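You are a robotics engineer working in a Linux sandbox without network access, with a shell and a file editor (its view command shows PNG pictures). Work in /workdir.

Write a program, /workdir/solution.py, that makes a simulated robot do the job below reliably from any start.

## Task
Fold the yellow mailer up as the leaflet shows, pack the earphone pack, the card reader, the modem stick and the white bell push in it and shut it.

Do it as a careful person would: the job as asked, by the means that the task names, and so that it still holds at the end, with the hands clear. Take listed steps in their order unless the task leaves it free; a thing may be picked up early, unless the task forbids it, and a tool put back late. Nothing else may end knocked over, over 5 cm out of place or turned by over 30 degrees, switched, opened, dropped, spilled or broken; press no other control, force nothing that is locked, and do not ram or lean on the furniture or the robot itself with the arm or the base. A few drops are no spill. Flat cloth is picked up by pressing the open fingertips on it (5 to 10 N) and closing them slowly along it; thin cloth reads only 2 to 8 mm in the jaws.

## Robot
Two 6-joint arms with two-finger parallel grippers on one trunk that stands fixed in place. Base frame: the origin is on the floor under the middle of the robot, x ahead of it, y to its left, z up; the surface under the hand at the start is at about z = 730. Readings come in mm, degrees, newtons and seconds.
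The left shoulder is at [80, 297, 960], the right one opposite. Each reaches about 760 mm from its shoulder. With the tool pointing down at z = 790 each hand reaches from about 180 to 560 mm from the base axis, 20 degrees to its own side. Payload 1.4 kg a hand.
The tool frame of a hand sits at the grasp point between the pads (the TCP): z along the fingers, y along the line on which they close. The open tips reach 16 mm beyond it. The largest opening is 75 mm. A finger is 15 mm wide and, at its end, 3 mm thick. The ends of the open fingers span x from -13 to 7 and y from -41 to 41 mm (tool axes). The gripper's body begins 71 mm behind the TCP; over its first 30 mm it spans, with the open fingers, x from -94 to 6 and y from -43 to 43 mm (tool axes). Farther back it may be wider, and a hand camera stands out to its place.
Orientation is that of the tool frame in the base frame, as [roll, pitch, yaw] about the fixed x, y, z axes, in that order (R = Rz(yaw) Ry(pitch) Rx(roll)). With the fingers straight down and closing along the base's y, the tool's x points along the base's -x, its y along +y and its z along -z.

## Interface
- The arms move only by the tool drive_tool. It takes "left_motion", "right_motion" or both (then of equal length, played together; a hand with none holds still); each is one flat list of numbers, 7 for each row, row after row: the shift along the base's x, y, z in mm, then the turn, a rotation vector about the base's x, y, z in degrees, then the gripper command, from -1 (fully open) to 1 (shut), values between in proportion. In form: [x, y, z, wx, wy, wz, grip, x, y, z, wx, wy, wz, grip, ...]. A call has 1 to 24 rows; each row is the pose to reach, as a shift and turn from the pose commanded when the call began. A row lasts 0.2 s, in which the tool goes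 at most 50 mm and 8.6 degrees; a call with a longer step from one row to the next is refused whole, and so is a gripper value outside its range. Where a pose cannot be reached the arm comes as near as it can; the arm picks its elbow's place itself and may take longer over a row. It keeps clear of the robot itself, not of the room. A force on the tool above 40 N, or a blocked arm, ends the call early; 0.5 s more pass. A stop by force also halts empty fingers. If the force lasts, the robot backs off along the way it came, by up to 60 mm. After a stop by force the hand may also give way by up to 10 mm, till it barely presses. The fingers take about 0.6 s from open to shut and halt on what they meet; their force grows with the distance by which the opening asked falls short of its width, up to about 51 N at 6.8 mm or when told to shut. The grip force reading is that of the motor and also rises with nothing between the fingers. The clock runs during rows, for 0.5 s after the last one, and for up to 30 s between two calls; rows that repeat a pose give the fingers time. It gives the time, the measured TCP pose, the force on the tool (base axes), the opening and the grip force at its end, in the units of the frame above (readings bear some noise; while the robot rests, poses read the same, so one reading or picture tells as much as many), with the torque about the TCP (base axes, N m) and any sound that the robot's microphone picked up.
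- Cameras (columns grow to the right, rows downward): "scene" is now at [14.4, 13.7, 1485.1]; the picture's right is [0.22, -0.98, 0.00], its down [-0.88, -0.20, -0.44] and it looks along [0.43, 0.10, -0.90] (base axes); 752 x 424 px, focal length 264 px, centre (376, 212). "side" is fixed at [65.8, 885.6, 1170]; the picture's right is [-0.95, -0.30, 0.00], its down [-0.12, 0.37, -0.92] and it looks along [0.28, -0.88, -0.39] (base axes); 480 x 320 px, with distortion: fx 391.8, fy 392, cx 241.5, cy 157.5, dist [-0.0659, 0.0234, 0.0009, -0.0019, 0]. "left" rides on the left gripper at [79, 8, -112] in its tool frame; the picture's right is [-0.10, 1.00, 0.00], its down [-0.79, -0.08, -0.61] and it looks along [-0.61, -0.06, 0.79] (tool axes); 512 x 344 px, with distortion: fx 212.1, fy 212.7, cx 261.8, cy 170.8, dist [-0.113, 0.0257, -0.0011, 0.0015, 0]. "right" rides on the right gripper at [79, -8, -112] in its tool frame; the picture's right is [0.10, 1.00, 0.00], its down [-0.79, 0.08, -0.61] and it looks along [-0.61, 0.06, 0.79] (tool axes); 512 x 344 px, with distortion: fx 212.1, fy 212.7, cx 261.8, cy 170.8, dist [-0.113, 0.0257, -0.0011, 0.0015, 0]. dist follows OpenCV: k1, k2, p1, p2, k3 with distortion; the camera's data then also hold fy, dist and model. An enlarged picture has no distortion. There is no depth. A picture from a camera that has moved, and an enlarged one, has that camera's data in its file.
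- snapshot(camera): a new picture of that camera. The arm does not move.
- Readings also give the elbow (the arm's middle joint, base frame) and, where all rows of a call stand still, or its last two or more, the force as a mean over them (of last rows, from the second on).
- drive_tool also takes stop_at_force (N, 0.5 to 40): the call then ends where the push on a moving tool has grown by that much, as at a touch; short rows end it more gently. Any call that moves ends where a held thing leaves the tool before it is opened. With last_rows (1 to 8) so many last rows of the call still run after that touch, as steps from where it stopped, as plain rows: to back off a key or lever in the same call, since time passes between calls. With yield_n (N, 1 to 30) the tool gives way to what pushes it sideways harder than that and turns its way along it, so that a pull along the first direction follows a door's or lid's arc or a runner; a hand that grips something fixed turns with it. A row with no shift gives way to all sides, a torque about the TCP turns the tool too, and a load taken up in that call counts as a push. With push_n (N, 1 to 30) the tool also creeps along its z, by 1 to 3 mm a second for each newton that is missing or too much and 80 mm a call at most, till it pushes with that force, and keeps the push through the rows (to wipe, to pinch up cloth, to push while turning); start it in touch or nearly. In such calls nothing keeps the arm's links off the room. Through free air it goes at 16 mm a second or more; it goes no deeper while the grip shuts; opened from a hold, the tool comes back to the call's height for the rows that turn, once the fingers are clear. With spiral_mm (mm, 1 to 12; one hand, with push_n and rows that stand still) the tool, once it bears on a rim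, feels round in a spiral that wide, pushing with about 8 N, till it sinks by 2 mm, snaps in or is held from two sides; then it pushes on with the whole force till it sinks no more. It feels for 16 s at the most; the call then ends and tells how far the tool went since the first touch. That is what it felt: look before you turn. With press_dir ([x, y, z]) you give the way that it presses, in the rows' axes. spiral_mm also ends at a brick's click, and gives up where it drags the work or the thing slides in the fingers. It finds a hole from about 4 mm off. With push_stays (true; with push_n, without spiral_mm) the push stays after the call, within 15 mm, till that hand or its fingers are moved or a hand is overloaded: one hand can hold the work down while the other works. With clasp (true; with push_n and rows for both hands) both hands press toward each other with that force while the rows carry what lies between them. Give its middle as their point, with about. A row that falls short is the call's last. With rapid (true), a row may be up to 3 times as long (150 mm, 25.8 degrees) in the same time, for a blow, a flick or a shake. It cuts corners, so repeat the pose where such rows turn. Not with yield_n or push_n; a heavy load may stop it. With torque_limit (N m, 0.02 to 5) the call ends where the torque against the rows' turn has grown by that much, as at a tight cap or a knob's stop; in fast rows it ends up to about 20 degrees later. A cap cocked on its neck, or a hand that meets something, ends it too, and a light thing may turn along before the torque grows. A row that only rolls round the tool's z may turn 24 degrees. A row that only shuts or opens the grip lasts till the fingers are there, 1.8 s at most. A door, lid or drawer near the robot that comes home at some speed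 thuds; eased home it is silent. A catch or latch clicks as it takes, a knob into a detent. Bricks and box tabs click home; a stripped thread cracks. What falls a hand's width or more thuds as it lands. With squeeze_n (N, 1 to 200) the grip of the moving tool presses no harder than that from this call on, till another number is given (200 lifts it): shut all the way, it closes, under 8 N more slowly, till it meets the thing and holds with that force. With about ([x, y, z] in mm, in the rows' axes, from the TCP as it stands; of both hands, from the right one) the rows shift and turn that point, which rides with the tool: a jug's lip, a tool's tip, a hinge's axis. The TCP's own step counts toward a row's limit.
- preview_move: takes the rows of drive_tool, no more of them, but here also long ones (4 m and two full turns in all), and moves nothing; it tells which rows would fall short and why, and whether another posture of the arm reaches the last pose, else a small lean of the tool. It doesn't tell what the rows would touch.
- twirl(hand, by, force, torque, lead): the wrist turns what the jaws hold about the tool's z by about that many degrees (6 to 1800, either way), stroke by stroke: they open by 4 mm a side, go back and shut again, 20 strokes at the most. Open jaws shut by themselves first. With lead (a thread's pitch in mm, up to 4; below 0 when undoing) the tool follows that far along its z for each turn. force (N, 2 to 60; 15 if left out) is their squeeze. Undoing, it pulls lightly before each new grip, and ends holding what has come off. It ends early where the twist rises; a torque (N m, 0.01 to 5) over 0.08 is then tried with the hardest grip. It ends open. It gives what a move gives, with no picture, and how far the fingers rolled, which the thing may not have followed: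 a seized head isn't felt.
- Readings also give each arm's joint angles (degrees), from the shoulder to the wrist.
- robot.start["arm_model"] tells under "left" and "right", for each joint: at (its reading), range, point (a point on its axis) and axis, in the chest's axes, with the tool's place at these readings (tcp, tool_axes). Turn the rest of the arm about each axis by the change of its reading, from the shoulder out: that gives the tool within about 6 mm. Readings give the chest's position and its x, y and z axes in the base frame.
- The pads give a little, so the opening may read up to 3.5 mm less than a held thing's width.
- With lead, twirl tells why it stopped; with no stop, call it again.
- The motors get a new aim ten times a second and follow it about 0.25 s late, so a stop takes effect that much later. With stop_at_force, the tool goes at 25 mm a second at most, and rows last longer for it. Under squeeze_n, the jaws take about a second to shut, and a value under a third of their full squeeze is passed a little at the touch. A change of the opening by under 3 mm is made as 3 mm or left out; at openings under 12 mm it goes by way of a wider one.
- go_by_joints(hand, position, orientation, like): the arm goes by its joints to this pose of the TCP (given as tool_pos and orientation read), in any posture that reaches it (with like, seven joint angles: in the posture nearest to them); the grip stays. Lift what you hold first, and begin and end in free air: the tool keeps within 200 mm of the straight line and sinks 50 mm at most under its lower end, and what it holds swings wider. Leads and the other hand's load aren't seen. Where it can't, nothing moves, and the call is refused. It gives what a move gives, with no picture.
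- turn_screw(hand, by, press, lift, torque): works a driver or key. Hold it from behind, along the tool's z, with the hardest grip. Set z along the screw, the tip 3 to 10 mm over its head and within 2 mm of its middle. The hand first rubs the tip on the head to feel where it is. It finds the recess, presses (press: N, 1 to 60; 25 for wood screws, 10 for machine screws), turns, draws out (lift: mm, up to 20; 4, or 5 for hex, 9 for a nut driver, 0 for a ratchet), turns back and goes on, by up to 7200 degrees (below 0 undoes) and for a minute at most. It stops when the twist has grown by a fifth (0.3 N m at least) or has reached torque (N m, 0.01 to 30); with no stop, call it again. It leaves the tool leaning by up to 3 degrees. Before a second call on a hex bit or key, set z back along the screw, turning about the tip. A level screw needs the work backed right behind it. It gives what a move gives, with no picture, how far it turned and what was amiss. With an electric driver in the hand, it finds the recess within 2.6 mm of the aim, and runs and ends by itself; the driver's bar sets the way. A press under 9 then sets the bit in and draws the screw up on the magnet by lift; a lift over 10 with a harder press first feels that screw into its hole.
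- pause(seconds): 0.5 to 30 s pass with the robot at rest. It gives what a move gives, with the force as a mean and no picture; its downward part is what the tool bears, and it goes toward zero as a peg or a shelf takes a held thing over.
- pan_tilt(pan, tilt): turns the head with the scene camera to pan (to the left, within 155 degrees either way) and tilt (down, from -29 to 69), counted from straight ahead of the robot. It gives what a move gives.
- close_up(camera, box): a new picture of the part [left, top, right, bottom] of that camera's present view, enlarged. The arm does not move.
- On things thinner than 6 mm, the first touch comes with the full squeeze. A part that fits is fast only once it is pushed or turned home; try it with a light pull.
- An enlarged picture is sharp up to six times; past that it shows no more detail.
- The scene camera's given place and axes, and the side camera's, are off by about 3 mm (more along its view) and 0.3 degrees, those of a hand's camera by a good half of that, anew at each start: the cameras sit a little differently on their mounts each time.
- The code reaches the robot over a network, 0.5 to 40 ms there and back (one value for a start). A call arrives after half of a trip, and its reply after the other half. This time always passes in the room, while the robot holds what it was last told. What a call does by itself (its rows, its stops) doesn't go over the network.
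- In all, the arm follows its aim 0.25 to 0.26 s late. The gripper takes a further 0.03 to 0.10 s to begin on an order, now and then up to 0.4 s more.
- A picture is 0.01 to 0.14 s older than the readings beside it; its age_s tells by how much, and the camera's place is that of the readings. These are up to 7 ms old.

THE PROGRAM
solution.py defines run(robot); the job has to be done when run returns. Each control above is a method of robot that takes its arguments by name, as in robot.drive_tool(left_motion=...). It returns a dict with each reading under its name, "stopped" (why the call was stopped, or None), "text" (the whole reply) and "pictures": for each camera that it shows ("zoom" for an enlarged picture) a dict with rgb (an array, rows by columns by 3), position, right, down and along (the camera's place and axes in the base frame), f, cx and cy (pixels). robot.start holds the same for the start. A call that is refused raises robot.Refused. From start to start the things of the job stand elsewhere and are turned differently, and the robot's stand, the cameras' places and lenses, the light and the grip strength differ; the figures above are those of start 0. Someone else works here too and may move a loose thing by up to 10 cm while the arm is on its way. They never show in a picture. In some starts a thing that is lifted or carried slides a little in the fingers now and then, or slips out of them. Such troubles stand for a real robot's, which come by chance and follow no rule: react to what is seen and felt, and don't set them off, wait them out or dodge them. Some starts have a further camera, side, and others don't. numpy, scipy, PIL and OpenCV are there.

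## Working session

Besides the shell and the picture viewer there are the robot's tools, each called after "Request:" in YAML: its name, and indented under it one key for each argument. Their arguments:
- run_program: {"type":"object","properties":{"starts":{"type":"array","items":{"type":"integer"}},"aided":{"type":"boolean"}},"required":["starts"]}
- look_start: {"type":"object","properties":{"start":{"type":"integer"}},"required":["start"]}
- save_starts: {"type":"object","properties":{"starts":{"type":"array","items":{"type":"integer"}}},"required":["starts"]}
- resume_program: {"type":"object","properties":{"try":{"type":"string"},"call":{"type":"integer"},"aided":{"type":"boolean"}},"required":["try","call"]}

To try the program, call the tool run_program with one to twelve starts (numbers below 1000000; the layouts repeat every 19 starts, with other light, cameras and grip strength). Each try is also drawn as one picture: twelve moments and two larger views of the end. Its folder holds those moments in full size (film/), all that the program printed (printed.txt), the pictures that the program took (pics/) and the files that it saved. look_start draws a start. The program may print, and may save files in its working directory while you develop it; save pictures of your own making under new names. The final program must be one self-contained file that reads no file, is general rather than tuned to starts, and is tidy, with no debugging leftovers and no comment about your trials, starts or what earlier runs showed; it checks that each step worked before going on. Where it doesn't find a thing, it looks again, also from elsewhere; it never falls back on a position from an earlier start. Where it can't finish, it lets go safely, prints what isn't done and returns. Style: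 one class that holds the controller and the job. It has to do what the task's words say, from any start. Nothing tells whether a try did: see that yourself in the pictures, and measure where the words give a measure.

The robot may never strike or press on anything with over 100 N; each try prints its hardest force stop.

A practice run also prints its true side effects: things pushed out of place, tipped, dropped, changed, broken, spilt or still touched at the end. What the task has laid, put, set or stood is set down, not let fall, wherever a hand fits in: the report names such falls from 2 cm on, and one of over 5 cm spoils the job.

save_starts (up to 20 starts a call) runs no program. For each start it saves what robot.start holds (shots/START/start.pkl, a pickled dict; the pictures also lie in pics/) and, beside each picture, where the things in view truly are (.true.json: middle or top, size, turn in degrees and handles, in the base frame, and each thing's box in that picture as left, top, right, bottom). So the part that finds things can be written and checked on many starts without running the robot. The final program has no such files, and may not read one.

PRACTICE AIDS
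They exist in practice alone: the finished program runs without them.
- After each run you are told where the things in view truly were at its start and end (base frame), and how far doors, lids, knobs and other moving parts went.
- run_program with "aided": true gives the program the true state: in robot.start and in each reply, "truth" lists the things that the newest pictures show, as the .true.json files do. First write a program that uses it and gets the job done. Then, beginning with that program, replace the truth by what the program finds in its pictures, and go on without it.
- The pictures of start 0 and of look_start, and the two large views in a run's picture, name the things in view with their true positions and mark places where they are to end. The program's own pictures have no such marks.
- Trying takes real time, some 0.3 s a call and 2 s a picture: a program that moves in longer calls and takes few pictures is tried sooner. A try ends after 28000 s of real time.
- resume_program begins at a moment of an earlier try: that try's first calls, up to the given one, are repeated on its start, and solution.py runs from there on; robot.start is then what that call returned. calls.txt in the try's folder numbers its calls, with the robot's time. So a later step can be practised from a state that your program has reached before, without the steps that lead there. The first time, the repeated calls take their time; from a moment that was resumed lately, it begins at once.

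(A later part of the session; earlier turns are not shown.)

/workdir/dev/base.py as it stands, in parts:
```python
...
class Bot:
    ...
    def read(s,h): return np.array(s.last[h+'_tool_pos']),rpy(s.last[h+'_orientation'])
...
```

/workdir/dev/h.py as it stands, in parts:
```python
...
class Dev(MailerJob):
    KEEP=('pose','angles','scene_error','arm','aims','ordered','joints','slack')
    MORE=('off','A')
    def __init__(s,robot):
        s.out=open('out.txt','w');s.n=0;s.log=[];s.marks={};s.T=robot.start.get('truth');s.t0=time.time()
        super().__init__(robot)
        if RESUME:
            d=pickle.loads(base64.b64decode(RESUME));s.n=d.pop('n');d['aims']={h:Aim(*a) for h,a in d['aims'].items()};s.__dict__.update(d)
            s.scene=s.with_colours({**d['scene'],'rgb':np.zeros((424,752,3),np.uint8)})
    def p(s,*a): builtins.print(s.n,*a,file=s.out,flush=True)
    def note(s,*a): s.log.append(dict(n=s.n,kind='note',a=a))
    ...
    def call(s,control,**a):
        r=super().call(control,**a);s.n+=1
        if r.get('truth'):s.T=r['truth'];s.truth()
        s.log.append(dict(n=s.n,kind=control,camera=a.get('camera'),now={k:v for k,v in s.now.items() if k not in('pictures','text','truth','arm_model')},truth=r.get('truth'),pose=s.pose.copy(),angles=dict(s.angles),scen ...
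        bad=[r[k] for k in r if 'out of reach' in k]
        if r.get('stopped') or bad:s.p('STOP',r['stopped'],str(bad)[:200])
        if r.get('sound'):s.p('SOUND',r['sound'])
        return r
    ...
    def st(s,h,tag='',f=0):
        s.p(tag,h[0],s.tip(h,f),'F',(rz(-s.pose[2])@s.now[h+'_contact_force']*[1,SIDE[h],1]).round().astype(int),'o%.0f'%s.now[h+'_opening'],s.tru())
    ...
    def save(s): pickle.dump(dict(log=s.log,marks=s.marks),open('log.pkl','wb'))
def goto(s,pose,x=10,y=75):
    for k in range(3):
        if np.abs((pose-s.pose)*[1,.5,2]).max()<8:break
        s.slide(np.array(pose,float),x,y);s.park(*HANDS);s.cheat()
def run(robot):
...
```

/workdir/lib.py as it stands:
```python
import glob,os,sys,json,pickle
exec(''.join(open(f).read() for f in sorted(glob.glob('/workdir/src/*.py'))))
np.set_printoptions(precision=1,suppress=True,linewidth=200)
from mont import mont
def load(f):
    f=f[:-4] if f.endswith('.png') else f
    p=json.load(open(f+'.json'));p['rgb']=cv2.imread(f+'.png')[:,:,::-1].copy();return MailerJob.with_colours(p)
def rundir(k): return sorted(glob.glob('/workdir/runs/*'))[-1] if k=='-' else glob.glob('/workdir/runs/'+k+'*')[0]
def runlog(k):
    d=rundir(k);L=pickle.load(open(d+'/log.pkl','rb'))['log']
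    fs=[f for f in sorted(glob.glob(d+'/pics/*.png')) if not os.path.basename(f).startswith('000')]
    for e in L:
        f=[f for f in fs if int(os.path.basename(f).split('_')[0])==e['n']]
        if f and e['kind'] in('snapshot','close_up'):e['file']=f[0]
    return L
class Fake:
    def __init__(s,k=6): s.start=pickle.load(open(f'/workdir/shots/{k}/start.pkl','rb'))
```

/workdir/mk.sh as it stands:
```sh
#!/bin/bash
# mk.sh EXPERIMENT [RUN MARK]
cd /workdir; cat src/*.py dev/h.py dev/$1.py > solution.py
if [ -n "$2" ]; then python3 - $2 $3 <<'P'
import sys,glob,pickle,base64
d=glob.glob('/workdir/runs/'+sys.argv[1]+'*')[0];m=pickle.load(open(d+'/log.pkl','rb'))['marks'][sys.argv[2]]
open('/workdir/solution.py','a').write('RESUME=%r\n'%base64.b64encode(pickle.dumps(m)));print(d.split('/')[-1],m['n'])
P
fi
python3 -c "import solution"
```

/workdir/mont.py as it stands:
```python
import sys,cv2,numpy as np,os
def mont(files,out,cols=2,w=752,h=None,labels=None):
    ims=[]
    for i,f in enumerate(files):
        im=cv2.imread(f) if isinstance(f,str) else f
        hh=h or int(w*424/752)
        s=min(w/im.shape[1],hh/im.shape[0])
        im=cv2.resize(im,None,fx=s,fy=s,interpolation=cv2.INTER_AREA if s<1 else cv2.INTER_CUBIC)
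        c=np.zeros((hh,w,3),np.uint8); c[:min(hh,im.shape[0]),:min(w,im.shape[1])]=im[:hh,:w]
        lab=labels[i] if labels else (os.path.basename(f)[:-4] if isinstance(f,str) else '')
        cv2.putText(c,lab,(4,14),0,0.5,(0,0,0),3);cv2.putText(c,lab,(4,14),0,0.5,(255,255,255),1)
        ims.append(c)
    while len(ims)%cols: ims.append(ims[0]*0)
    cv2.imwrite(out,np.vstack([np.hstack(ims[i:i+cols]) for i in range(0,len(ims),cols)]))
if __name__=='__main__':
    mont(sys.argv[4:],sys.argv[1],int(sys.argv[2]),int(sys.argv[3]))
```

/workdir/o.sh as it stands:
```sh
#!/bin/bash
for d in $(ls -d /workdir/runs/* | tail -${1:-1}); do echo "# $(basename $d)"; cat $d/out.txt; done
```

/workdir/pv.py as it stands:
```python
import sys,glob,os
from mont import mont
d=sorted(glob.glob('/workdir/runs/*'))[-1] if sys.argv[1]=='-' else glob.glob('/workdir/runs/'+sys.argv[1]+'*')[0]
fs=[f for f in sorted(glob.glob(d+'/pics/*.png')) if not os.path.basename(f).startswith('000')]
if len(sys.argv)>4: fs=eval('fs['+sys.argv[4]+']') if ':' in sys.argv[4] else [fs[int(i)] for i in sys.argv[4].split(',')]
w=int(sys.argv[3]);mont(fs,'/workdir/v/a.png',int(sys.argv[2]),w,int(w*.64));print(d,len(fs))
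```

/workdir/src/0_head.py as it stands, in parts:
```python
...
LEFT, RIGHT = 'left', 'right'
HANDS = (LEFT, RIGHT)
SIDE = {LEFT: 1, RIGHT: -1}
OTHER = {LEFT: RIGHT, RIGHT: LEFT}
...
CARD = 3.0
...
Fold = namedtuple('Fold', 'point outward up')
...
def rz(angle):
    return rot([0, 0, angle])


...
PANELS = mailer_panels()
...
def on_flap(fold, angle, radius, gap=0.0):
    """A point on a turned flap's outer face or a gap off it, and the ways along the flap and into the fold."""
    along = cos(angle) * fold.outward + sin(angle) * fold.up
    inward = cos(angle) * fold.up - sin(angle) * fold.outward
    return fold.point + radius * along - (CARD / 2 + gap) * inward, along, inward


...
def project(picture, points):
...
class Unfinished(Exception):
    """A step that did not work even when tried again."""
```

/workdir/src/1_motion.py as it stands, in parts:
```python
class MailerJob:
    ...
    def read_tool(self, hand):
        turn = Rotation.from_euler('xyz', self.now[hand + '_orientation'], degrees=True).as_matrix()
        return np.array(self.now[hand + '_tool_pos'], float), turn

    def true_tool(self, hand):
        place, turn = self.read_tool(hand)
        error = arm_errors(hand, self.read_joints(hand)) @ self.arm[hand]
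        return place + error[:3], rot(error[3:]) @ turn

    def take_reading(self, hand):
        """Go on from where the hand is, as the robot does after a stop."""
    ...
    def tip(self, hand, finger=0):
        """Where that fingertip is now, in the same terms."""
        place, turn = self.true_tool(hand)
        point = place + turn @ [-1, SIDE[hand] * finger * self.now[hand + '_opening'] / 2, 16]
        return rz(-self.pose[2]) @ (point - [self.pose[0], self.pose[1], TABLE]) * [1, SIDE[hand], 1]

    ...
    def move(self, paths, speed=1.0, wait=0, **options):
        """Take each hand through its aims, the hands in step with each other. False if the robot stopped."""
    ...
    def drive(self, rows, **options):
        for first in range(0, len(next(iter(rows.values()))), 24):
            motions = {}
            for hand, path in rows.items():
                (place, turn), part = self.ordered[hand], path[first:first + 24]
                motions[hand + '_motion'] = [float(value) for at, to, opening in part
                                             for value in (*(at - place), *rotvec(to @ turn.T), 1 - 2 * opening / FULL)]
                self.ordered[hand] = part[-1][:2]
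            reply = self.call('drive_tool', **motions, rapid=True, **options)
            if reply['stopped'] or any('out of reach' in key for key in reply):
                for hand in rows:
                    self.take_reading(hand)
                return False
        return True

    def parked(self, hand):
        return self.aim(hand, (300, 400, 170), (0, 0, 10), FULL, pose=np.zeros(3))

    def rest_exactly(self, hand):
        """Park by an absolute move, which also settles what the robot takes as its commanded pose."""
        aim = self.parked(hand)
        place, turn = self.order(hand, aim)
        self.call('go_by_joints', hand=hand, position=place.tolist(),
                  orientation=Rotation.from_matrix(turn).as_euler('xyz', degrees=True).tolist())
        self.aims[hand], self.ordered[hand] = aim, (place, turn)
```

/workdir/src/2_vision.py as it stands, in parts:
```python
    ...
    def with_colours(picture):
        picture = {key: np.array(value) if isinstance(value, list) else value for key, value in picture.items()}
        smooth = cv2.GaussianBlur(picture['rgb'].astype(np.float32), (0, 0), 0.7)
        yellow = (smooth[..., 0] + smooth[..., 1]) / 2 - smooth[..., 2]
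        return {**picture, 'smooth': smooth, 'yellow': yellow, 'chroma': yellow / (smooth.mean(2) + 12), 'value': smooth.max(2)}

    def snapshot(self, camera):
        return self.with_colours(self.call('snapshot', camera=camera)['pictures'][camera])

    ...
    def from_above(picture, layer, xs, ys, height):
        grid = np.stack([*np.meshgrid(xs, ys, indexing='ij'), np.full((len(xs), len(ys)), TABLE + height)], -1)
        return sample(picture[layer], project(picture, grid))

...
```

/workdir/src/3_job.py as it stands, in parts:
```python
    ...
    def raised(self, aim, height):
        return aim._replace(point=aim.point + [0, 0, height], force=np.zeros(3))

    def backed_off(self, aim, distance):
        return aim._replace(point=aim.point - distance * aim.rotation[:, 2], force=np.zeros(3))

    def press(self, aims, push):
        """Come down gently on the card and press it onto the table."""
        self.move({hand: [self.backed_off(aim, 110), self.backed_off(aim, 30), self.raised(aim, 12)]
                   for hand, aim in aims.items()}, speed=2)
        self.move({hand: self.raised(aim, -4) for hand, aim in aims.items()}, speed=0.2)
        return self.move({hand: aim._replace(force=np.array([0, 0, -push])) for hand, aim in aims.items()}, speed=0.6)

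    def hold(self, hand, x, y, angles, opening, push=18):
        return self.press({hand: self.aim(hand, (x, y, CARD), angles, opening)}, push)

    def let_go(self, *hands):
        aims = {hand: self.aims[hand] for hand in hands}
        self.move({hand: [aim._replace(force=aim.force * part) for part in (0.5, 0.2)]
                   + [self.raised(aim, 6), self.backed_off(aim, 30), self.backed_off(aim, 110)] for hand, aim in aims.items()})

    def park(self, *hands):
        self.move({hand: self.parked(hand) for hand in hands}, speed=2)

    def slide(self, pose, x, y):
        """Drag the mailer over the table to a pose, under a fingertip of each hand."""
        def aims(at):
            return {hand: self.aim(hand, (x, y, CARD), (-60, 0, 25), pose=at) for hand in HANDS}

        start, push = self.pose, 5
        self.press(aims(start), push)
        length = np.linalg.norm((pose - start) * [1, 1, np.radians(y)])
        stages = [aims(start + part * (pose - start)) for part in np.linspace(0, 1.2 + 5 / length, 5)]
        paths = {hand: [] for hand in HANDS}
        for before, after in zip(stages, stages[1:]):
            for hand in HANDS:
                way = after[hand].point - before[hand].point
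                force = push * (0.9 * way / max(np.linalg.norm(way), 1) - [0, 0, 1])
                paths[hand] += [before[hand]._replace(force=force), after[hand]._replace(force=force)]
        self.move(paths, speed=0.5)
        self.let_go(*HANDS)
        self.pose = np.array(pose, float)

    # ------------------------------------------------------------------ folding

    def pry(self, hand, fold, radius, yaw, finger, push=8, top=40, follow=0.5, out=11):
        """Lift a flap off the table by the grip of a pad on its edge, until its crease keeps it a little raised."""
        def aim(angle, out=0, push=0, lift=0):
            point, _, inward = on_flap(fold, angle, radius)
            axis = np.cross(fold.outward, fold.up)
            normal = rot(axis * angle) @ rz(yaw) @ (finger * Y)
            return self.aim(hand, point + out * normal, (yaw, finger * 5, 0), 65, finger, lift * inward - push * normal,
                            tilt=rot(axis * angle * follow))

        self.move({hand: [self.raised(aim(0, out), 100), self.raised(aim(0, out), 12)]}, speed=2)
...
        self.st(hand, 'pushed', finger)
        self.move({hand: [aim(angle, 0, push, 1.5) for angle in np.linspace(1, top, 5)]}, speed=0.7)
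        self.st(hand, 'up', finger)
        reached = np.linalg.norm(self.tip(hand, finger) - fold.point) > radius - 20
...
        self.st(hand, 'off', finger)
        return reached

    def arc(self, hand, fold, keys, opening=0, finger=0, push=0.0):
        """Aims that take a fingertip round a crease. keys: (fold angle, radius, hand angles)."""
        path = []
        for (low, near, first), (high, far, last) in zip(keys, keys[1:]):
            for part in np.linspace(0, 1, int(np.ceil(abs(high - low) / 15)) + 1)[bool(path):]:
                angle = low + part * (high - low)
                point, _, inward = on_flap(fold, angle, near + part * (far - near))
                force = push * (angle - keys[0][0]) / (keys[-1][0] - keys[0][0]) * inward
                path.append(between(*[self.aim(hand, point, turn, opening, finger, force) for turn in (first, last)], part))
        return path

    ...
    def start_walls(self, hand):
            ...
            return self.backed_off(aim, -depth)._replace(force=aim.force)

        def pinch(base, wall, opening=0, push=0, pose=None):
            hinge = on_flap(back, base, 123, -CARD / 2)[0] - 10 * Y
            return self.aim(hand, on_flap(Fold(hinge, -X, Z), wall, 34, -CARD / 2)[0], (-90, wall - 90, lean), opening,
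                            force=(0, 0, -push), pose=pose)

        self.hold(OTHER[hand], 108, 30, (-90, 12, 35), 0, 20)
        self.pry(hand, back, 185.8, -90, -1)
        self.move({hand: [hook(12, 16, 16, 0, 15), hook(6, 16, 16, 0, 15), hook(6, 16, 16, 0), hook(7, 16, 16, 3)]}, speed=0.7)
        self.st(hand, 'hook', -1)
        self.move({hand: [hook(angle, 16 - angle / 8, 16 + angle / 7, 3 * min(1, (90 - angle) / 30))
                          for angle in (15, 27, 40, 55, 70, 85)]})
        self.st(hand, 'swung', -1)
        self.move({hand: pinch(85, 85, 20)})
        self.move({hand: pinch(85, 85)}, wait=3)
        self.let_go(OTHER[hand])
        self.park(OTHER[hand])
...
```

```bash
cd /workdir && python3 - <<'E'
s=open('src/3_job.py').read()
a=s.index("    def press(self");b=s.index("    def hold(self")
s=s[:a]+'''    def standing_on(self, aim):
        """The aim raised so that the lowest corner of the fingertips, not their middle, comes to its height."""
        return self.raised(aim, 6.5 * abs(aim.rotation[2, 0]) + (aim.opening / 2 + 3) * abs(aim.rotation[2, 1]))

    def press(self, aims, push):
        """Come down gently on the card and press it onto the table."""
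        self.move({hand: [self.backed_off(aim, 110), self.backed_off(aim, 30), self.raised(aim, 10)]
                   for hand, aim in aims.items()}, speed=2)
        self.move({hand: self.raised(aim, -2) for hand, aim in aims.items()}, speed=0.2)
        return self.move({hand: aim._replace(force=-push * Z) for hand, aim in aims.items()}, speed=0.6)

'''+s[b:]
s=s.replace("self.press({hand: self.aim(hand, (x, y, CARD), angles, opening)}, push)","self.press({hand: self.standing_on(self.aim(hand, (x, y, CARD), angles, opening))}, push)")
a=s.index("    def park(self");b=s.index("    # ------------------------------------------------------------------ folding")
s=s[:a]+'''    def park(self, *hands):
        self.move({hand: self.parked(hand) for hand in hands}, speed=2)
        for hand in self.adrift.intersection(hands):
            self.rest_exactly(hand)

    def slide(self, pose):
        """Drag the mailer over the table to a pose, under a fingertip of each hand."""
        start, push = self.pose, 6
        ahead = max(15, 300 - min(start[0], pose[0]))

        def aims(part):
            x, y, yaw = start + part * (pose - start)
            turn = rz(yaw - (start[2] + pose[2]) / 2)
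            points = {hand: (turn @ [ahead, 72 * SIDE[hand], CARD]) * [1, SIDE[hand], 1] for hand in HANDS}
            return {hand: self.standing_on(self.aim(hand, points[hand], (-90, 0, 30), pose=(x, y, 0))) for hand in HANDS}

        length = np.linalg.norm((pose - start) * [1, 1, np.radians(72)])
        stages = [aims(part) for part in np.linspace(0, 1.15 + 4 / length, 5)]
        self.press(stages[0], push)
        paths = {hand: [] for hand in HANDS}
        for before, after in zip(stages, stages[1:]):
            for hand in HANDS:
                way = after[hand].point - before[hand].point
                force = push * (0.9 * way / max(np.linalg.norm(way), 1) - Z)
                paths[hand] += [before[hand]._replace(force=force), after[hand]._replace(force=force)]
        self.move(paths, speed=0.5)
        self.let_go(*HANDS)
        self.pose = np.array(pose, float)

'''+s[b:]
a=s.index("        self.move({hand: [self.raised(aim(0, out), 100)");b=s.index("    def arc(self")
s=s[:a]+'''        def caught():
            return np.linalg.norm(self.tip(hand, finger) - fold.point) > radius - 16

        self.move({hand: self.raised(aim(0, out), 100)}, speed=2)
        for push in pushes:
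            self.move({hand: self.raised(aim(0, out), 12)}, speed=2)
            self.move({hand: [aim(0, out), aim(0, out, 0, -3), aim(0, 0, 3, -3), aim(0, 0, push, -3)]}, speed=0.3, wait=1)
            self.st(hand, 'pushed %d' % push, finger)
            self.move({hand: [aim(0, 0, push, 0), aim(6, 0, push, 1.5), aim(13, 0, push, 1.5)]}, speed=0.25)
            self.st(hand, 'lift', finger)
            if caught():
                self.move({hand: [aim(angle, 0, push, 1.5) for angle in np.linspace(20, top, 3)]}, speed=0.7)
                self.st(hand, 'up', finger)
            if caught():
                self.move({hand: [aim(top - 10, 0, 0.7 * push), aim(top - 20, 0, 0.3 * push), aim(top - 24, out + 4)]}, speed=0.7)
                self.st(hand, 'off', finger)
                return True
            self.move({hand: self.raised(aim(13, out), 20)})
        return False

'''+s[b:]
s=s.replace("finger, push=8, top=40, follow=0.5, out=11)","finger, pushes=(13, 16, 19), top=40, follow=0.6, out=11)").replace("(yaw, finger * 5, 0), 65","(yaw, finger * 4, 0), 65")
s=s.replace("        self.pry(hand, back, 185.8, -90, -1)\n","        self.st(OTHER[hand], 'hold')\n        if not self.pry(hand, back, 185.8, -90, -1):\n            raise Unfinished('the front edge did not come up')\n")
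open('src/3_job.py','w').write(s)
s=open('src/1_motion.py').read()
s=s.replace("""                for hand in rows:
                    self.take_reading(hand)
""","""                for hand in HANDS if reply['stopped'] else rows:
                    self.take_reading(hand)
                    self.adrift.add(hand)
""")
s=s.replace("        for hand in HANDS:\n            self.take_reading(hand)\n\n    # ---","        self.adrift = set()\n        for hand in HANDS:\n            self.take_reading(hand)\n\n    # ---")
s=s.replace("        self.aims[hand], self.ordered[hand] = aim, (place, turn)\n","        self.aims[hand], self.ordered[hand] = aim, (place, turn)\n        self.adrift.discard(hand)\n")
open('src/1_motion.py','w').write(s)
s=open('dev/h.py').read()
s=s.replace("def goto(s,pose,x=10,y=75):","def goto(s,pose):").replace("s.slide(np.array(pose,float),x,y)","s.slide(np.array(pose,float))").replace("MORE=('off','A')","MORE=('off','A','adrift')")
open('dev/h.py','w').write(s)
E
./mk.sh x6 012 cal
```

```text
012_start6 31
```

Request:
resume_program:
  try: "012_start6"
  call: 31
  aided: true

```text
start 6: the program ran to its end; ended at 89 s after 39 calls; force stops 0; side effects: spares box back is still touched; picture: runs/026_start6/film.png
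truly, at the start (base frame, mm): yellow mailer middle [389.0, -10.0, 731.0], turned -91.0 degrees; earphone pack middle [549.0, -370.0, 738.0], turned 3.0 degrees; yellow mailer inside top [393.0, -11.0, 733.0], turned -91.0 degrees; card reader middle [543.0, -234.0, 738.0], turned -74.0 degrees; modem stick middle [475.0, 277.0, 738.0], turned 90.0 degrees; white bell push middle [624.0, 239.0, 739.0], turned 139.0 degrees; yellow mailer right wall top middle [384.0, -175.0, 731.0], turned to 0.0 degrees (shut 90.0, open 0.0); yellow mailer right inner wall middle [384.0, -210.0, 731.0], turned to 0.0 degrees (shut 90.0, open 0.0); yellow mailer right outer wall middle [385.0, -140.0, 731.0], turned to 0.0 degrees (shut 90.0, open 0.0); yellow mailer right front ear middle [294.0, -130.0, 731.0], turned to -0.0 degrees (shut 90.0, open 0.0); yellow mailer right back ear middle [477.0, -135.0, 731.0], turned to 0.0 degrees (shut 90.0, open 0.0); yellow mailer front wall middle [296.0, -8.0, 731.0], turned to 0.0 degrees (shut 90.0, open 0.0); yellow mailer back wall middle [482.0, -13.0, 731.0], turned to -0.0 degrees (shut 90.0, open 0.0); yellow mailer right lid wing middle [571.0, -126.0, 731.0], turned to 0.0 degrees (shut 90.0, open 0.0); yellow mailer lid middle [573.0, -15.0, 731.0], turned to -0.0 degrees (shut 90.0, open 0.0); yellow mailer left front ear middle [300.0, 114.0, 731.0], turned to -0.0 degrees (shut 90.0, open 0.0)
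truly, at the end (base frame, mm): yellow mailer middle [317.0, 24.0, 732.0], turned -115.0 degrees; earphone pack middle [549.0, -370.0, 738.0], turned 3.0 degrees; yellow mailer inside top [321.0, 23.0, 733.0], turned -115.0 degrees; card reader middle [543.0, -234.0, 738.0], turned -74.0 degrees; modem stick middle [475.0, 277.0, 738.0], turned 90.0 degrees; white bell push middle [624.0, 239.0, 739.0], turned 139.0 degrees; yellow mailer back wall middle [402.0, -15.0, 731.0], turned to -0.0 degrees (shut 90.0, open 0.0); yellow mailer right back ear middle [349.0, -125.0, 732.0], turned to 0.0 degrees (shut 90.0, open 0.0); yellow mailer lid middle [485.0, -53.0, 731.0], turned to 0.0 degrees (shut 90.0, open 0.0); yellow mailer left front ear middle [286.0, 174.0, 732.0], turned to 0.0 degrees (shut 90.0, open 0.0); yellow mailer front wall middle [233.0, 64.0, 732.0], turned to 0.1 degrees (shut 90.0, open 0.0); yellow mailer right lid wing middle [439.0, -154.0, 732.0], turned to 0.1 degrees (shut 90.0, open 0.0); yellow mailer left outer wall middle [372.0, 142.0, 732.0], turned to 0.0 degrees (shut 90.0, open 0.0); yellow mailer right outer wall middle [263.0, -93.0, 732.0], turned to 0.0 degrees (shut 90.0, open 0.0); yellow mailer left wall top middle [387.0, 174.0, 732.0], turned to -0.0 degrees (shut 90.0, open 0.0); yellow mailer tuck flap middle [564.0, -90.0, 732.0], turned to -0.0 degrees (shut 90.0, open 0.0)
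truly, parts that move: yellow mailer right wall top turns from 90 (shut) to 0 (open) degrees: 0 at the start, 0 to 0 on the way, 0 at the end; yellow mailer right inner wall turns from 90 (shut) to 0 (open) degrees: 0 at the start, 0 to 0 on the way, 0 at the end; yellow mailer right outer wall turns from 90 (shut) to 0 (open) degrees: 0 at the start, 0 to 0 on the way, 0 at the end; yellow mailer right front ear turns from 90 (shut) to 0 (open) degrees: -0 at the start, -0 to -0 on the way, 0 at the end; yellow mailer right back ear turns from 90 (shut) to 0 (open) degrees: 0 at the start, 0 to 0 on the way, 0 at the end; yellow mailer front wall turns from 90 (shut) to 0 (open) degrees: 0 at the start, 0 to 0.1 on the way, 0.1 at the end; yellow mailer back wall turns from 90 (shut) to 0 (open) degrees: -0 at the start, -0 to -0 on the way, -0 at the end; yellow mailer right lid wing turns from 90 (shut) to 0 (open) degrees: 0 at the start, 0 to 0.1 on the way, 0.1 at the end
```

```bash
cd /workdir && ./o.sh; python3 pv.py - 3 500 :
```

```text
# 026_start6
33 look [390.9 -12.3  -1.7] 
40 look [355.9   3.7 -13.7] 
47 look [330.9  18.7 -22.7] 
54 look [318.9  21.7 -25.7] 
54 == slid t=63 M[317, 24, 732],-25,t0 
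57 hold r [108.6  32.7   2.5] F [ 2  2 26] o0 M[317, 24, 732],-25,t0 
59 STOP None ["row 1 (row 1: the arm would meet the robot's body; short by 12.0 mm and 0.0 degrees)"]
60 STOP None ["row 1 (row 1: the arm would meet the robot's body; short by 14.0 mm and 1.0 degrees)"]
60 pushed 13 l [-136.2   70.7   67.7] F [0 1 2] o64 M[317, 24, 732],-25,t0 
61 lift l [-46.8  60.5  51.1] F [-5  1  0] o64 M[317, 24, 732],-25,t0 
63 STOP None ["row 1 (row 1: the arm would meet the robot's body; short by 19.0 mm and 3.0 degrees)"]
64 STOP None ["row 1 (row 1: the arm would meet the robot's body; short by 11.0 mm and 1.0 degrees)"]
64 pushed 16 l [-135.8   75.1   29.9] F [2 0 2] o64 M[317, 24, 732],-25,t0 
65 lift l [-31.8  55.3  55.3] F [-5  1  1] o64 M[317, 24, 732],-25,t0 
67 STOP None ["row 1 (row 1: the arm would meet the robot's body; short by 25.0 mm and 4.0 degrees)"]
68 STOP None ["row 1 (row 1: the arm would meet the robot's body; short by 11.0 mm and 1.0 degrees)"]
68 pushed 19 l [-138.4   73.5   36.6] F [1 1 2] o64 M[317, 24, 732],-25,t0 
69 lift l [-15.7  51.8  59.1] F [-8  2  2] o64 M[317, 24, 732],-25,t0 
70 Traceback (most recent call last):
  File "solution.py", line 688, in run
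    try: experiment(s)
         ~~~~~~~~~~^^^
  File "solution.py", line 695, in experiment
    s.start_walls(L);s.cheat();s.mark('started')
    ~~~~~~~~~~~~~^^^
  File "solution.py", line 607, in start_walls
    raise Unfinished('the front edge did not come up')
<run_path>.Unfinished: the front edge did not come up

70 end t=89 real=133
/workdir/runs/026_start6 4
```

```bash
cd /workdir
python3 - <<'E'
s=open('src/3_job.py').read()
a=s.index("        start, push = self.pose, 6");b=s.index("        stages = [aims(part)")
s=s[:a]+'''        start, push = self.pose, 6

        def spot(hand, part, ahead):
            x, y, yaw = start + part * (pose - start)
            return rz(yaw) @ [ahead, 124 * SIDE[hand], CARD] + [x, y, 0]

        def aims(part):
            return {hand: self.standing_on(self.aim(hand, spot(hand, part, ahead) * [1, SIDE[hand], 1], (-90, 0, 25),
                                                    pose=np.zeros(3))) for hand in HANDS}

        ahead = min(rows, key=lambda x: max(abs(spot(hand, part, x)[0] - 380) for hand in HANDS for part in (0, 1)))
        length = np.linalg.norm((pose - start) * [1, 1, np.radians(124)])
'''+s[b:]
s=s.replace("def slide(self, pose):","def slide(self, pose, rows=(-92, -35, 0, 35, 92)):")
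open('src/3_job.py','w').write(s)
E
./mk.sh x6 012 cal
```

```text
012_start6 31
```

Request:
resume_program:
  try: "012_start6"
  call: 31
  aided: true

```text
start 6: the program ran to its end; ended at 83 s after 33 calls; force stops 0; side effects: spares box back is still touched; picture: runs/027_start6/film.png
truly, at the start (base frame, mm): yellow mailer middle [389.0, -10.0, 731.0], turned -91.0 degrees; earphone pack middle [549.0, -370.0, 738.0], turned 3.0 degrees; yellow mailer inside top [393.0, -11.0, 733.0], turned -91.0 degrees; card reader middle [543.0, -234.0, 738.0], turned -74.0 degrees; modem stick middle [475.0, 277.0, 738.0], turned 90.0 degrees; white bell push middle [624.0, 239.0, 739.0], turned 139.0 degrees; yellow mailer right wall top middle [384.0, -175.0, 731.0], turned to 0.0 degrees (shut 90.0, open 0.0); yellow mailer right inner wall middle [384.0, -210.0, 731.0], turned to 0.0 degrees (shut 90.0, open 0.0); yellow mailer right outer wall middle [385.0, -140.0, 731.0], turned to 0.0 degrees (shut 90.0, open 0.0); yellow mailer right front ear middle [294.0, -130.0, 731.0], turned to -0.0 degrees (shut 90.0, open 0.0); yellow mailer right back ear middle [477.0, -135.0, 731.0], turned to 0.0 degrees (shut 90.0, open 0.0); yellow mailer front wall middle [296.0, -8.0, 731.0], turned to 0.0 degrees (shut 90.0, open 0.0); yellow mailer back wall middle [482.0, -13.0, 731.0], turned to -0.0 degrees (shut 90.0, open 0.0); yellow mailer right lid wing middle [571.0, -126.0, 731.0], turned to 0.0 degrees (shut 90.0, open 0.0); yellow mailer lid middle [573.0, -15.0, 731.0], turned to -0.0 degrees (shut 90.0, open 0.0); yellow mailer left front ear middle [300.0, 114.0, 731.0], turned to -0.0 degrees (shut 90.0, open 0.0)
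truly, at the end (base frame, mm): yellow mailer middle [343.0, 24.0, 732.0], turned -133.0 degrees; earphone pack middle [549.0, -370.0, 738.0], turned 3.0 degrees; yellow mailer inside top [346.0, 22.0, 733.0], turned -133.0 degrees; card reader middle [535.0, -252.0, 738.0], turned -59.0 degrees; modem stick middle [475.0, 277.0, 738.0], turned 90.0 degrees; white bell push middle [624.0, 239.0, 739.0], turned 139.0 degrees; yellow mailer back wall middle [410.0, -39.0, 731.0], turned to 0.2 degrees (shut 90.0, open 0.0); yellow mailer right back ear middle [325.0, -127.0, 732.0], turned to 0.3 degrees (shut 90.0, open 0.0); yellow mailer lid middle [477.0, -102.0, 732.0], turned to 0.2 degrees (shut 90.0, open 0.0); yellow mailer front wall middle [275.0, 88.0, 732.0], turned to -0.8 degrees (shut 90.0, open 0.0); yellow mailer right lid wing middle [402.0, -183.0, 732.0], turned to 0.2 degrees (shut 90.0, open 0.0); yellow mailer left front ear middle [360.0, 176.0, 732.0], turned to 0.8 degrees (shut 90.0, open 0.0); yellow mailer right outer wall middle [253.0, -70.0, 732.0], turned to 0.1 degrees (shut 90.0, open 0.0); yellow mailer left outer wall middle [432.0, 119.0, 732.0], turned to -0.0 degrees (shut 90.0, open 0.0); yellow mailer right wall top middle [229.0, -95.0, 732.0], turned to 0.1 degrees (shut 90.0, open 0.0); yellow mailer tuck flap middle [541.0, -162.0, 732.0], turned to 0.0 degrees (shut 90.0, open 0.0)
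truly, parts that move: yellow mailer right wall top turns from 90 (shut) to 0 (open) degrees: 0 at the start, 0 to 0.2 on the way, 0.1 at the end; yellow mailer right inner wall turns from 90 (shut) to 0 (open) degrees: 0 at the start, 0 to 0 on the way, 0 at the end; yellow mailer right outer wall turns from 90 (shut) to 0 (open) degrees: 0 at the start, 0 to 0.4 on the way, 0.1 at the end; yellow mailer right front ear turns from 90 (shut) to 0 (open) degrees: -0 at the start, -0 to -0 on the way, -0 at the end; yellow mailer right back ear turns from 90 (shut) to 0 (open) degrees: 0 at the start, 0 to 0.3 on the way, 0.3 at the end; yellow mailer front wall turns from 90 (shut) to 0 (open) degrees: 0 at the start, -0.8 to 5.5 on the way, -0.8 at the end; yellow mailer back wall turns from 90 (shut) to 0 (open) degrees: -0 at the start, -0 to 12.1 on the way, 0.2 at the end; yellow mailer right lid wing turns from 90 (shut) to 0 (open) degrees: 0 at the start, 0 to 0.2 on the way, 0.2 at the end
```

```bash
cd /workdir && ./o.sh; python3 pv.py - 3 500 :
```

```text
# 027_start6
33 look [390.9 -12.3  -1.7] 
40 look [334.9  10.7 -36.7] 
47 look [332.9  19.7 -40.7] 
47 == slid t=52 M[331, 22, 732],-40,t0 
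50 hold r [106.9  33.1   3. ] F [ 1  2 27] o0 M[332, 23, 732],-40,t0 
53 pushed 13 l [-33.8  66.6  26.7] F [ 1  0 -2] o64 M[335, 23, 732],-41,t0 
54 lift l [-41.1  69.3  57.2] F [-5  0  0] o64 M[335, 23, 732],-41,t0 
57 pushed 16 l [-112.9   77.7    8.4] F [-6  1 -3] o65 M[340, 24, 733],-42,t1 ba=1
58 lift l [-105.1   81.1   49. ] F [-13   2   0] o65 M[344, 23, 745],-43,t12 ba=12 fr=6
59 up l [-18.9  70.8  98.3] F [-11   0   0] o64 M[342, 24, 732],-43,t0 
62 pushed 19 l [ 0.7 66.2 42.3] F [-3  0 -2] o64 M[343, 24, 732],-43,t0 fr=-1 lfea=1
63 lift l [-6.  67.9 68.3] F [-5  0  0] o64 M[343, 24, 732],-43,t0 fr=-1 lfea=1
64 Traceback (most recent call last):
  File "solution.py", line 690, in run
    try: experiment(s)
         ~~~~~~~~~~^^^
  File "solution.py", line 697, in experiment
    s.start_walls(L);s.cheat();s.mark('started')
    ~~~~~~~~~~~~~^^^
  File "solution.py", line 609, in start_walls
    raise Unfinished('the front edge did not come up')
<run_path>.Unfinished: the front edge did not come up

64 end t=83 real=136
/workdir/runs/027_start6 3
```

```bash
cd /workdir && cat >> dev/h.py <<'E'
def tipcam(s,h,f,w=22):
    if not hasattr(s,'hc'):s.hc={}
    if h not in s.hc:s.hc[h]=(s.snapshot(h),s.read_tool(h))
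    pic,(p,R)=s.hc[h];c=project(pic,p+R@[0,SIDE[h]*f*s.now[h+'_opening']/2,14])
    s.call('close_up',camera=h,box=np.r_[c-[w*1.5,w],c+[w*1.5,w]].round().astype(int).tolist())
E
cat > dev/x7.py <<'E'
def experiment(s):
    L,R=LEFT,RIGHT
    s.hold(R,108,30,(-90,12,35),0,20)
    fold=Fold(np.array([61.5,72,1.5]),-X,Z);N=11;follow=.6;a0=4
    def aim(angle,out=0,push=0,lift=0):
        point,along,inward=on_flap(fold,angle,185.8+out)
        return s.aim(L,point,(-90,-(a0-follow*angle),0),65,-1,lift*inward-push*along)
    def show(t):
        R_=rz(-s.pose[2])@s.true_tool(L)[1]
        s.st(L,'%s a=%.1f b=%.1f yaw=%.1f'%(t,np.degrees(-R_[0,2]),np.degrees(-R_[1,2]),np.degrees(R_[1,1])),-1);tipcam(s,L,-1)
    s.move({L:[s.raised(aim(0,11),100),s.raised(aim(0,11),12)]},speed=2)
    s.move({L:[aim(0,11),aim(0,11,0,-4)]},speed=.3,wait=1);show('down')
    s.move({L:[aim(0,0,4,-4)]},speed=.3,wait=1);show('in')
    s.move({L:[aim(0,0,N,-8)]},speed=.3,wait=1);show('push')
    for t,f in((0,-2),(1,0),(5,1),(10,1.5),(15,1.5),(20,1.5),(26,1.5),(33,1.5),(40,1.5)):
        s.move({L:aim(t,0,N,f)},speed=.5);show(t)
        if np.linalg.norm(s.tip(L,-1)-fold.point)<165:break
E
./mk.sh x7 027 slid
```

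```text
027_start6 47
```

Request:
resume_program:
  try: "027_start6"
  call: 47
  aided: true

```text
start 6: the program ran to its end; ended at 72 s after 29 calls; force stops 0; side effects: spares box front is still touched; spares box back is still touched; spares box right inner is still touched; picture: runs/028_start6/film.png
truly, at the start (base frame, mm): yellow mailer middle [389.0, -10.0, 731.0], turned -91.0 degrees; earphone pack middle [549.0, -370.0, 738.0], turned 3.0 degrees; yellow mailer inside top [393.0, -11.0, 733.0], turned -91.0 degrees; card reader middle [543.0, -234.0, 738.0], turned -74.0 degrees; modem stick middle [475.0, 277.0, 738.0], turned 90.0 degrees; white bell push middle [624.0, 239.0, 739.0], turned 139.0 degrees; yellow mailer right wall top middle [384.0, -175.0, 731.0], turned to 0.0 degrees (shut 90.0, open 0.0); yellow mailer right inner wall middle [384.0, -210.0, 731.0], turned to 0.0 degrees (shut 90.0, open 0.0); yellow mailer right outer wall middle [385.0, -140.0, 731.0], turned to 0.0 degrees (shut 90.0, open 0.0); yellow mailer right front ear middle [294.0, -130.0, 731.0], turned to -0.0 degrees (shut 90.0, open 0.0); yellow mailer right back ear middle [477.0, -135.0, 731.0], turned to 0.0 degrees (shut 90.0, open 0.0); yellow mailer front wall middle [296.0, -8.0, 731.0], turned to 0.0 degrees (shut 90.0, open 0.0); yellow mailer back wall middle [482.0, -13.0, 731.0], turned to -0.0 degrees (shut 90.0, open 0.0); yellow mailer right lid wing middle [571.0, -126.0, 731.0], turned to 0.0 degrees (shut 90.0, open 0.0); yellow mailer lid middle [573.0, -15.0, 731.0], turned to -0.0 degrees (shut 90.0, open 0.0); yellow mailer left front ear middle [300.0, 114.0, 731.0], turned to -0.0 degrees (shut 90.0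, open 0.0)
truly, at the end (base frame, mm): yellow mailer middle [345.0, 17.0, 767.0], turned -131.0 degrees; earphone pack middle [549.0, -370.0, 738.0], turned 3.0 degrees; yellow mailer inside top [348.0, 14.0, 766.0], turned -131.0 degrees; card reader middle [535.0, -251.0, 738.0], turned -60.0 degrees; modem stick middle [475.0, 277.0, 738.0], turned 90.0 degrees; white bell push middle [624.0, 239.0, 739.0], turned 139.0 degrees; yellow mailer back wall middle [407.0, -38.0, 732.0], turned to 34.3 degrees (shut 90.0, open 0.0); yellow mailer left front ear middle [371.0, 156.0, 823.0], turned to 0.0 degrees (shut 90.0, open 0.0); yellow mailer front wall middle [290.0, 65.0, 823.0], turned to 7.9 degrees (shut 90.0, open 0.0); yellow mailer right back ear middle [325.0, -129.0, 732.0], turned to 0.1 degrees (shut 90.0, open 0.0); yellow mailer lid middle [476.0, -98.0, 731.0], turned to 0.5 degrees (shut 90.0, open 0.0); yellow mailer right lid wing middle [404.0, -181.0, 732.0], turned to 0.2 degrees (shut 90.0, open 0.0); yellow mailer left outer wall middle [431.0, 114.0, 767.0], turned to 0.1 degrees (shut 90.0, open 0.0); yellow mailer right outer wall middle [260.0, -81.0, 767.0], turned to 0.0 degrees (shut 90.0, open 0.0); yellow mailer left wall top middle [454.0, 140.0, 767.0], turned to -0.0 degrees (shut 90.0, open 0.0); yellow mailer right wall top middle [236.0, -107.0, 767.0], turned to -2.5 degrees (shut 90.0, open 0.0)
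truly, parts that move: yellow mailer right wall top turns from 90 (shut) to 0 (open) degrees: 0 at the start, -2.5 to 0.2 on the way, -2.5 at the end; yellow mailer right inner wall turns from 90 (shut) to 0 (open) degrees: 0 at the start, 0 to 0 on the way, 0 at the end; yellow mailer right outer wall turns from 90 (shut) to 0 (open) degrees: 0 at the start, 0 to 0.3 on the way, 0 at the end; yellow mailer right front ear turns from 90 (shut) to 0 (open) degrees: -0 at the start, -0 to -0 on the way, -0 at the end; yellow mailer right back ear turns from 90 (shut) to 0 (open) degrees: 0 at the start, 0 to 0.1 on the way, 0.1 at the end; yellow mailer front wall turns from 90 (shut) to 0 (open) degrees: 0 at the start, 0 to 7.9 on the way, 7.9 at the end; yellow mailer back wall turns from 90 (shut) to 0 (open) degrees: -0 at the start, -0 to 34.3 on the way, 34.3 at the end; yellow mailer right lid wing turns from 90 (shut) to 0 (open) degrees: 0 at the start, 0 to 0.2 on the way, 0.2 at the end
```

```bash
cd /workdir && ./o.sh; python3 pv.py - 4 400 1:
```

```text
# 028_start6
52 down a=-2.9 b=0.2 yaw=-0.2 l [-140.3   71.2    2.3] F [-1 -1 10] o64 M[332, 23, 732],-40,t0 
55 in a=-0.5 b=-0.0 yaw=-0.1 l [-137.3   70.3    4.8] F [-10  -1  11] o64 M[332, 23, 731],-40,t0 
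57 push a=-3.5 b=0.5 yaw=-0.1 l [-122.3   69.4    2.8] F [-12   0   3] o65 M[333, 23, 732],-40,t0 
59 0 a=-3.6 b=0.1 yaw=-0.2 l [-120.8   71.7    3.6] F [-7  0 -3] o65 M[334, 23, 732],-40,t0 
61 1 a=-3.3 b=-0.7 yaw=-0.2 l [-118.9   74.1    7.7] F [-8  0 -5] o65 M[336, 24, 733],-41,t1 ba=1
63 5 a=-1.4 b=-0.8 yaw=-0.2 l [-117.4   75.5   20.7] F [-7  0 -4] o65 M[337, 24, 737],-41,t5 ba=5 fr=1
65 10 a=1.4 b=-1.0 yaw=-0.5 l [-114.9   75.3   36.6] F [-7  0 -2] o65 M[337, 23, 741],-41,t9 ba=9 fr=3
67 15 a=4.4 b=-1.0 yaw=-0.7 l [-111.2   75.6   52.8] F [-14   0   2] o65 M[338, 23, 746],-41,t14 ba=14 fr=5
69 20 a=7.6 b=-0.9 yaw=-0.7 l [-107.    75.3   65.9] F [-15   0   1] o65 M[339, 22, 751],-41,t18 ba=18 fr=6
71 26 a=11.1 b=-0.9 yaw=-0.7 l [-100.    75.5   83.1] F [-12   0   2] o65 M[341, 21, 756],-41,t23 ba=23 fr=6
73 33 a=14.9 b=-0.7 yaw=-0.6 l [-90.3  75.1 100.4] F [-14   1   1] o65 M[343, 19, 762],-41,t30 ba=29 fr=6
75 40 a=19.7 b=-0.6 yaw=-0.6 l [-78.8  75.2 116.6] F [-14   1   2] o65 M[345, 17, 767],-41,t35 ba=34 fr=8 rto=-2
76 end t=72 real=52
/workdir/runs/028_start6 13
```

View /workdir/v/a.png

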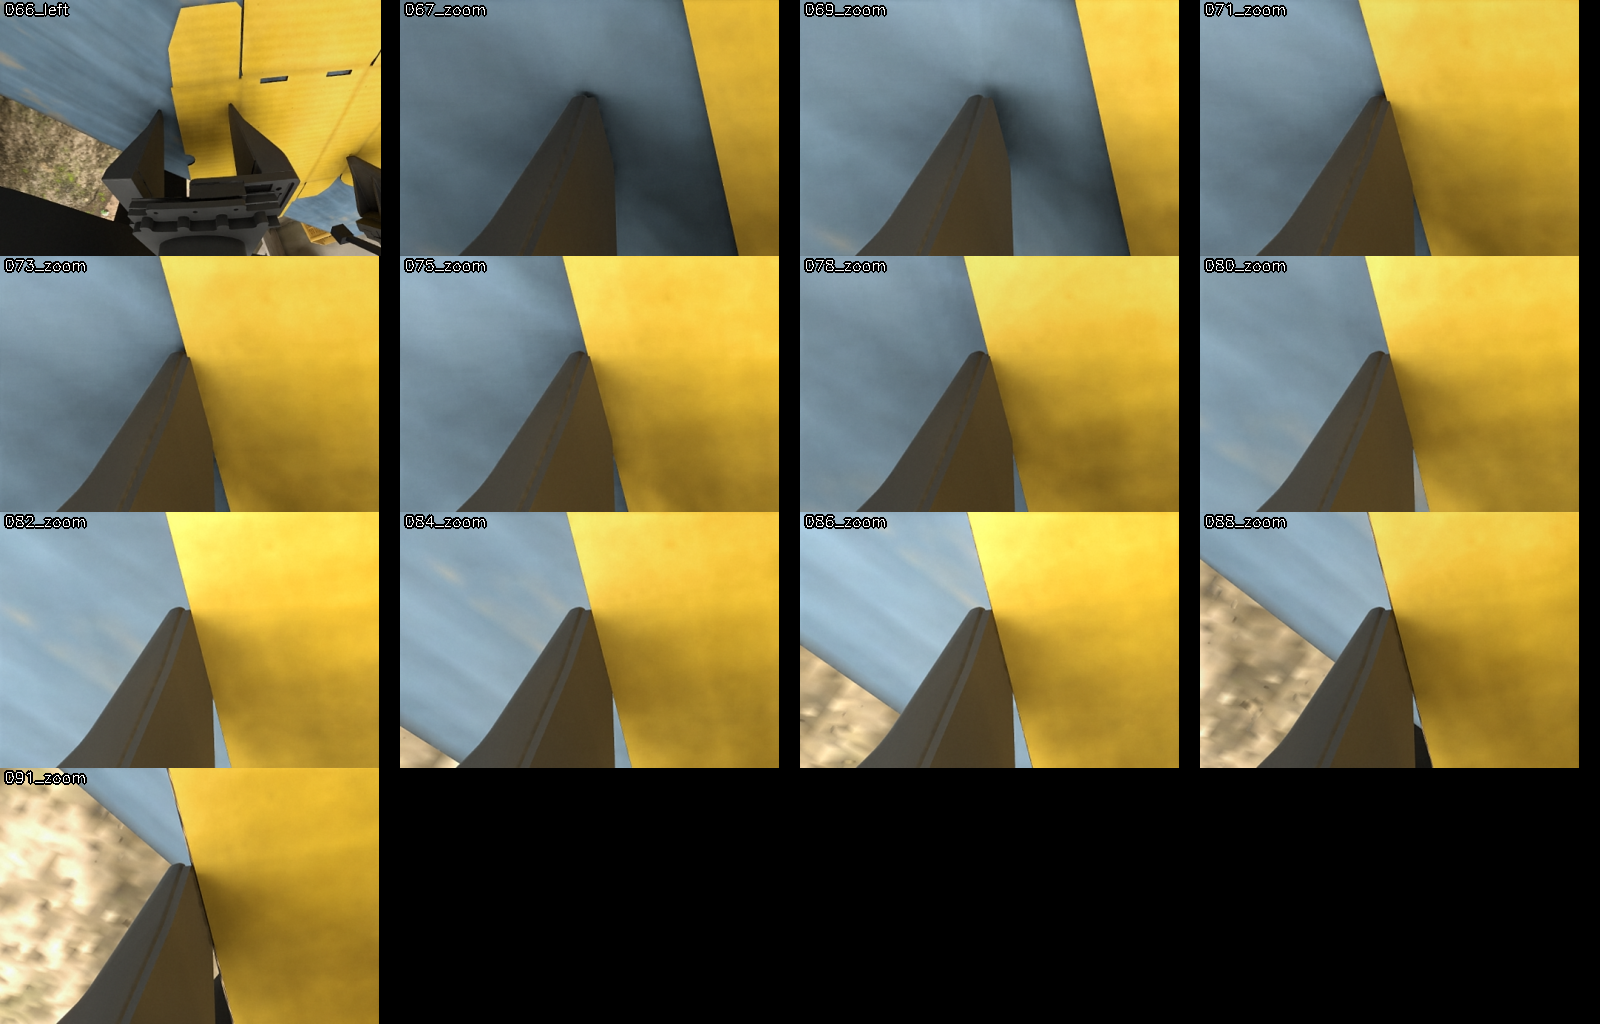

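```bash
cd /workdir
cat > d3.py <<'E'
from lib import *
import glob
out=[]
for k in (0,3,5,7,8,9,11,17,18,1,14,16):
    st=pickle.load(open(f'shots/{k}/start.pkl','rb'));p=MailerJob.with_colours(st['pictures']['scene'])
    xs=np.arange(800,100,-2.5);ys=np.arange(500,-500,-2.5)
    im=np.nan_to_num(MailerJob.from_above(p,'smooth',xs,ys,0)).astype(np.uint8)[:,:,::-1].copy()
    for x in(165,610,650):cv2.line(im,(0,int((800-x)/2.5)),(400,int((800-x)/2.5)),(0,0,255),1)
    for s in(1,-1):
        for P in PANELS.values():
            c=P.outline@rz(35*s)[:2,:2].T+[333,-20*s];cv2.polylines(im,[np.c_[(500-c[:,1])/2.5,(800-c[:,0])/2.5].astype(np.int32)],True,(255,0,0) if s>0 else (0,160,0),1)
    cv2.putText(im,str(k),(4,20),0,.7,(0,0,255),2);out.append(im)
cv2.imwrite('v/a.png',np.vstack([np.hstack(out[i:i+4]) for i in(0,4,8)]))
E
python3 d3.py
```

```text
(no output)
```

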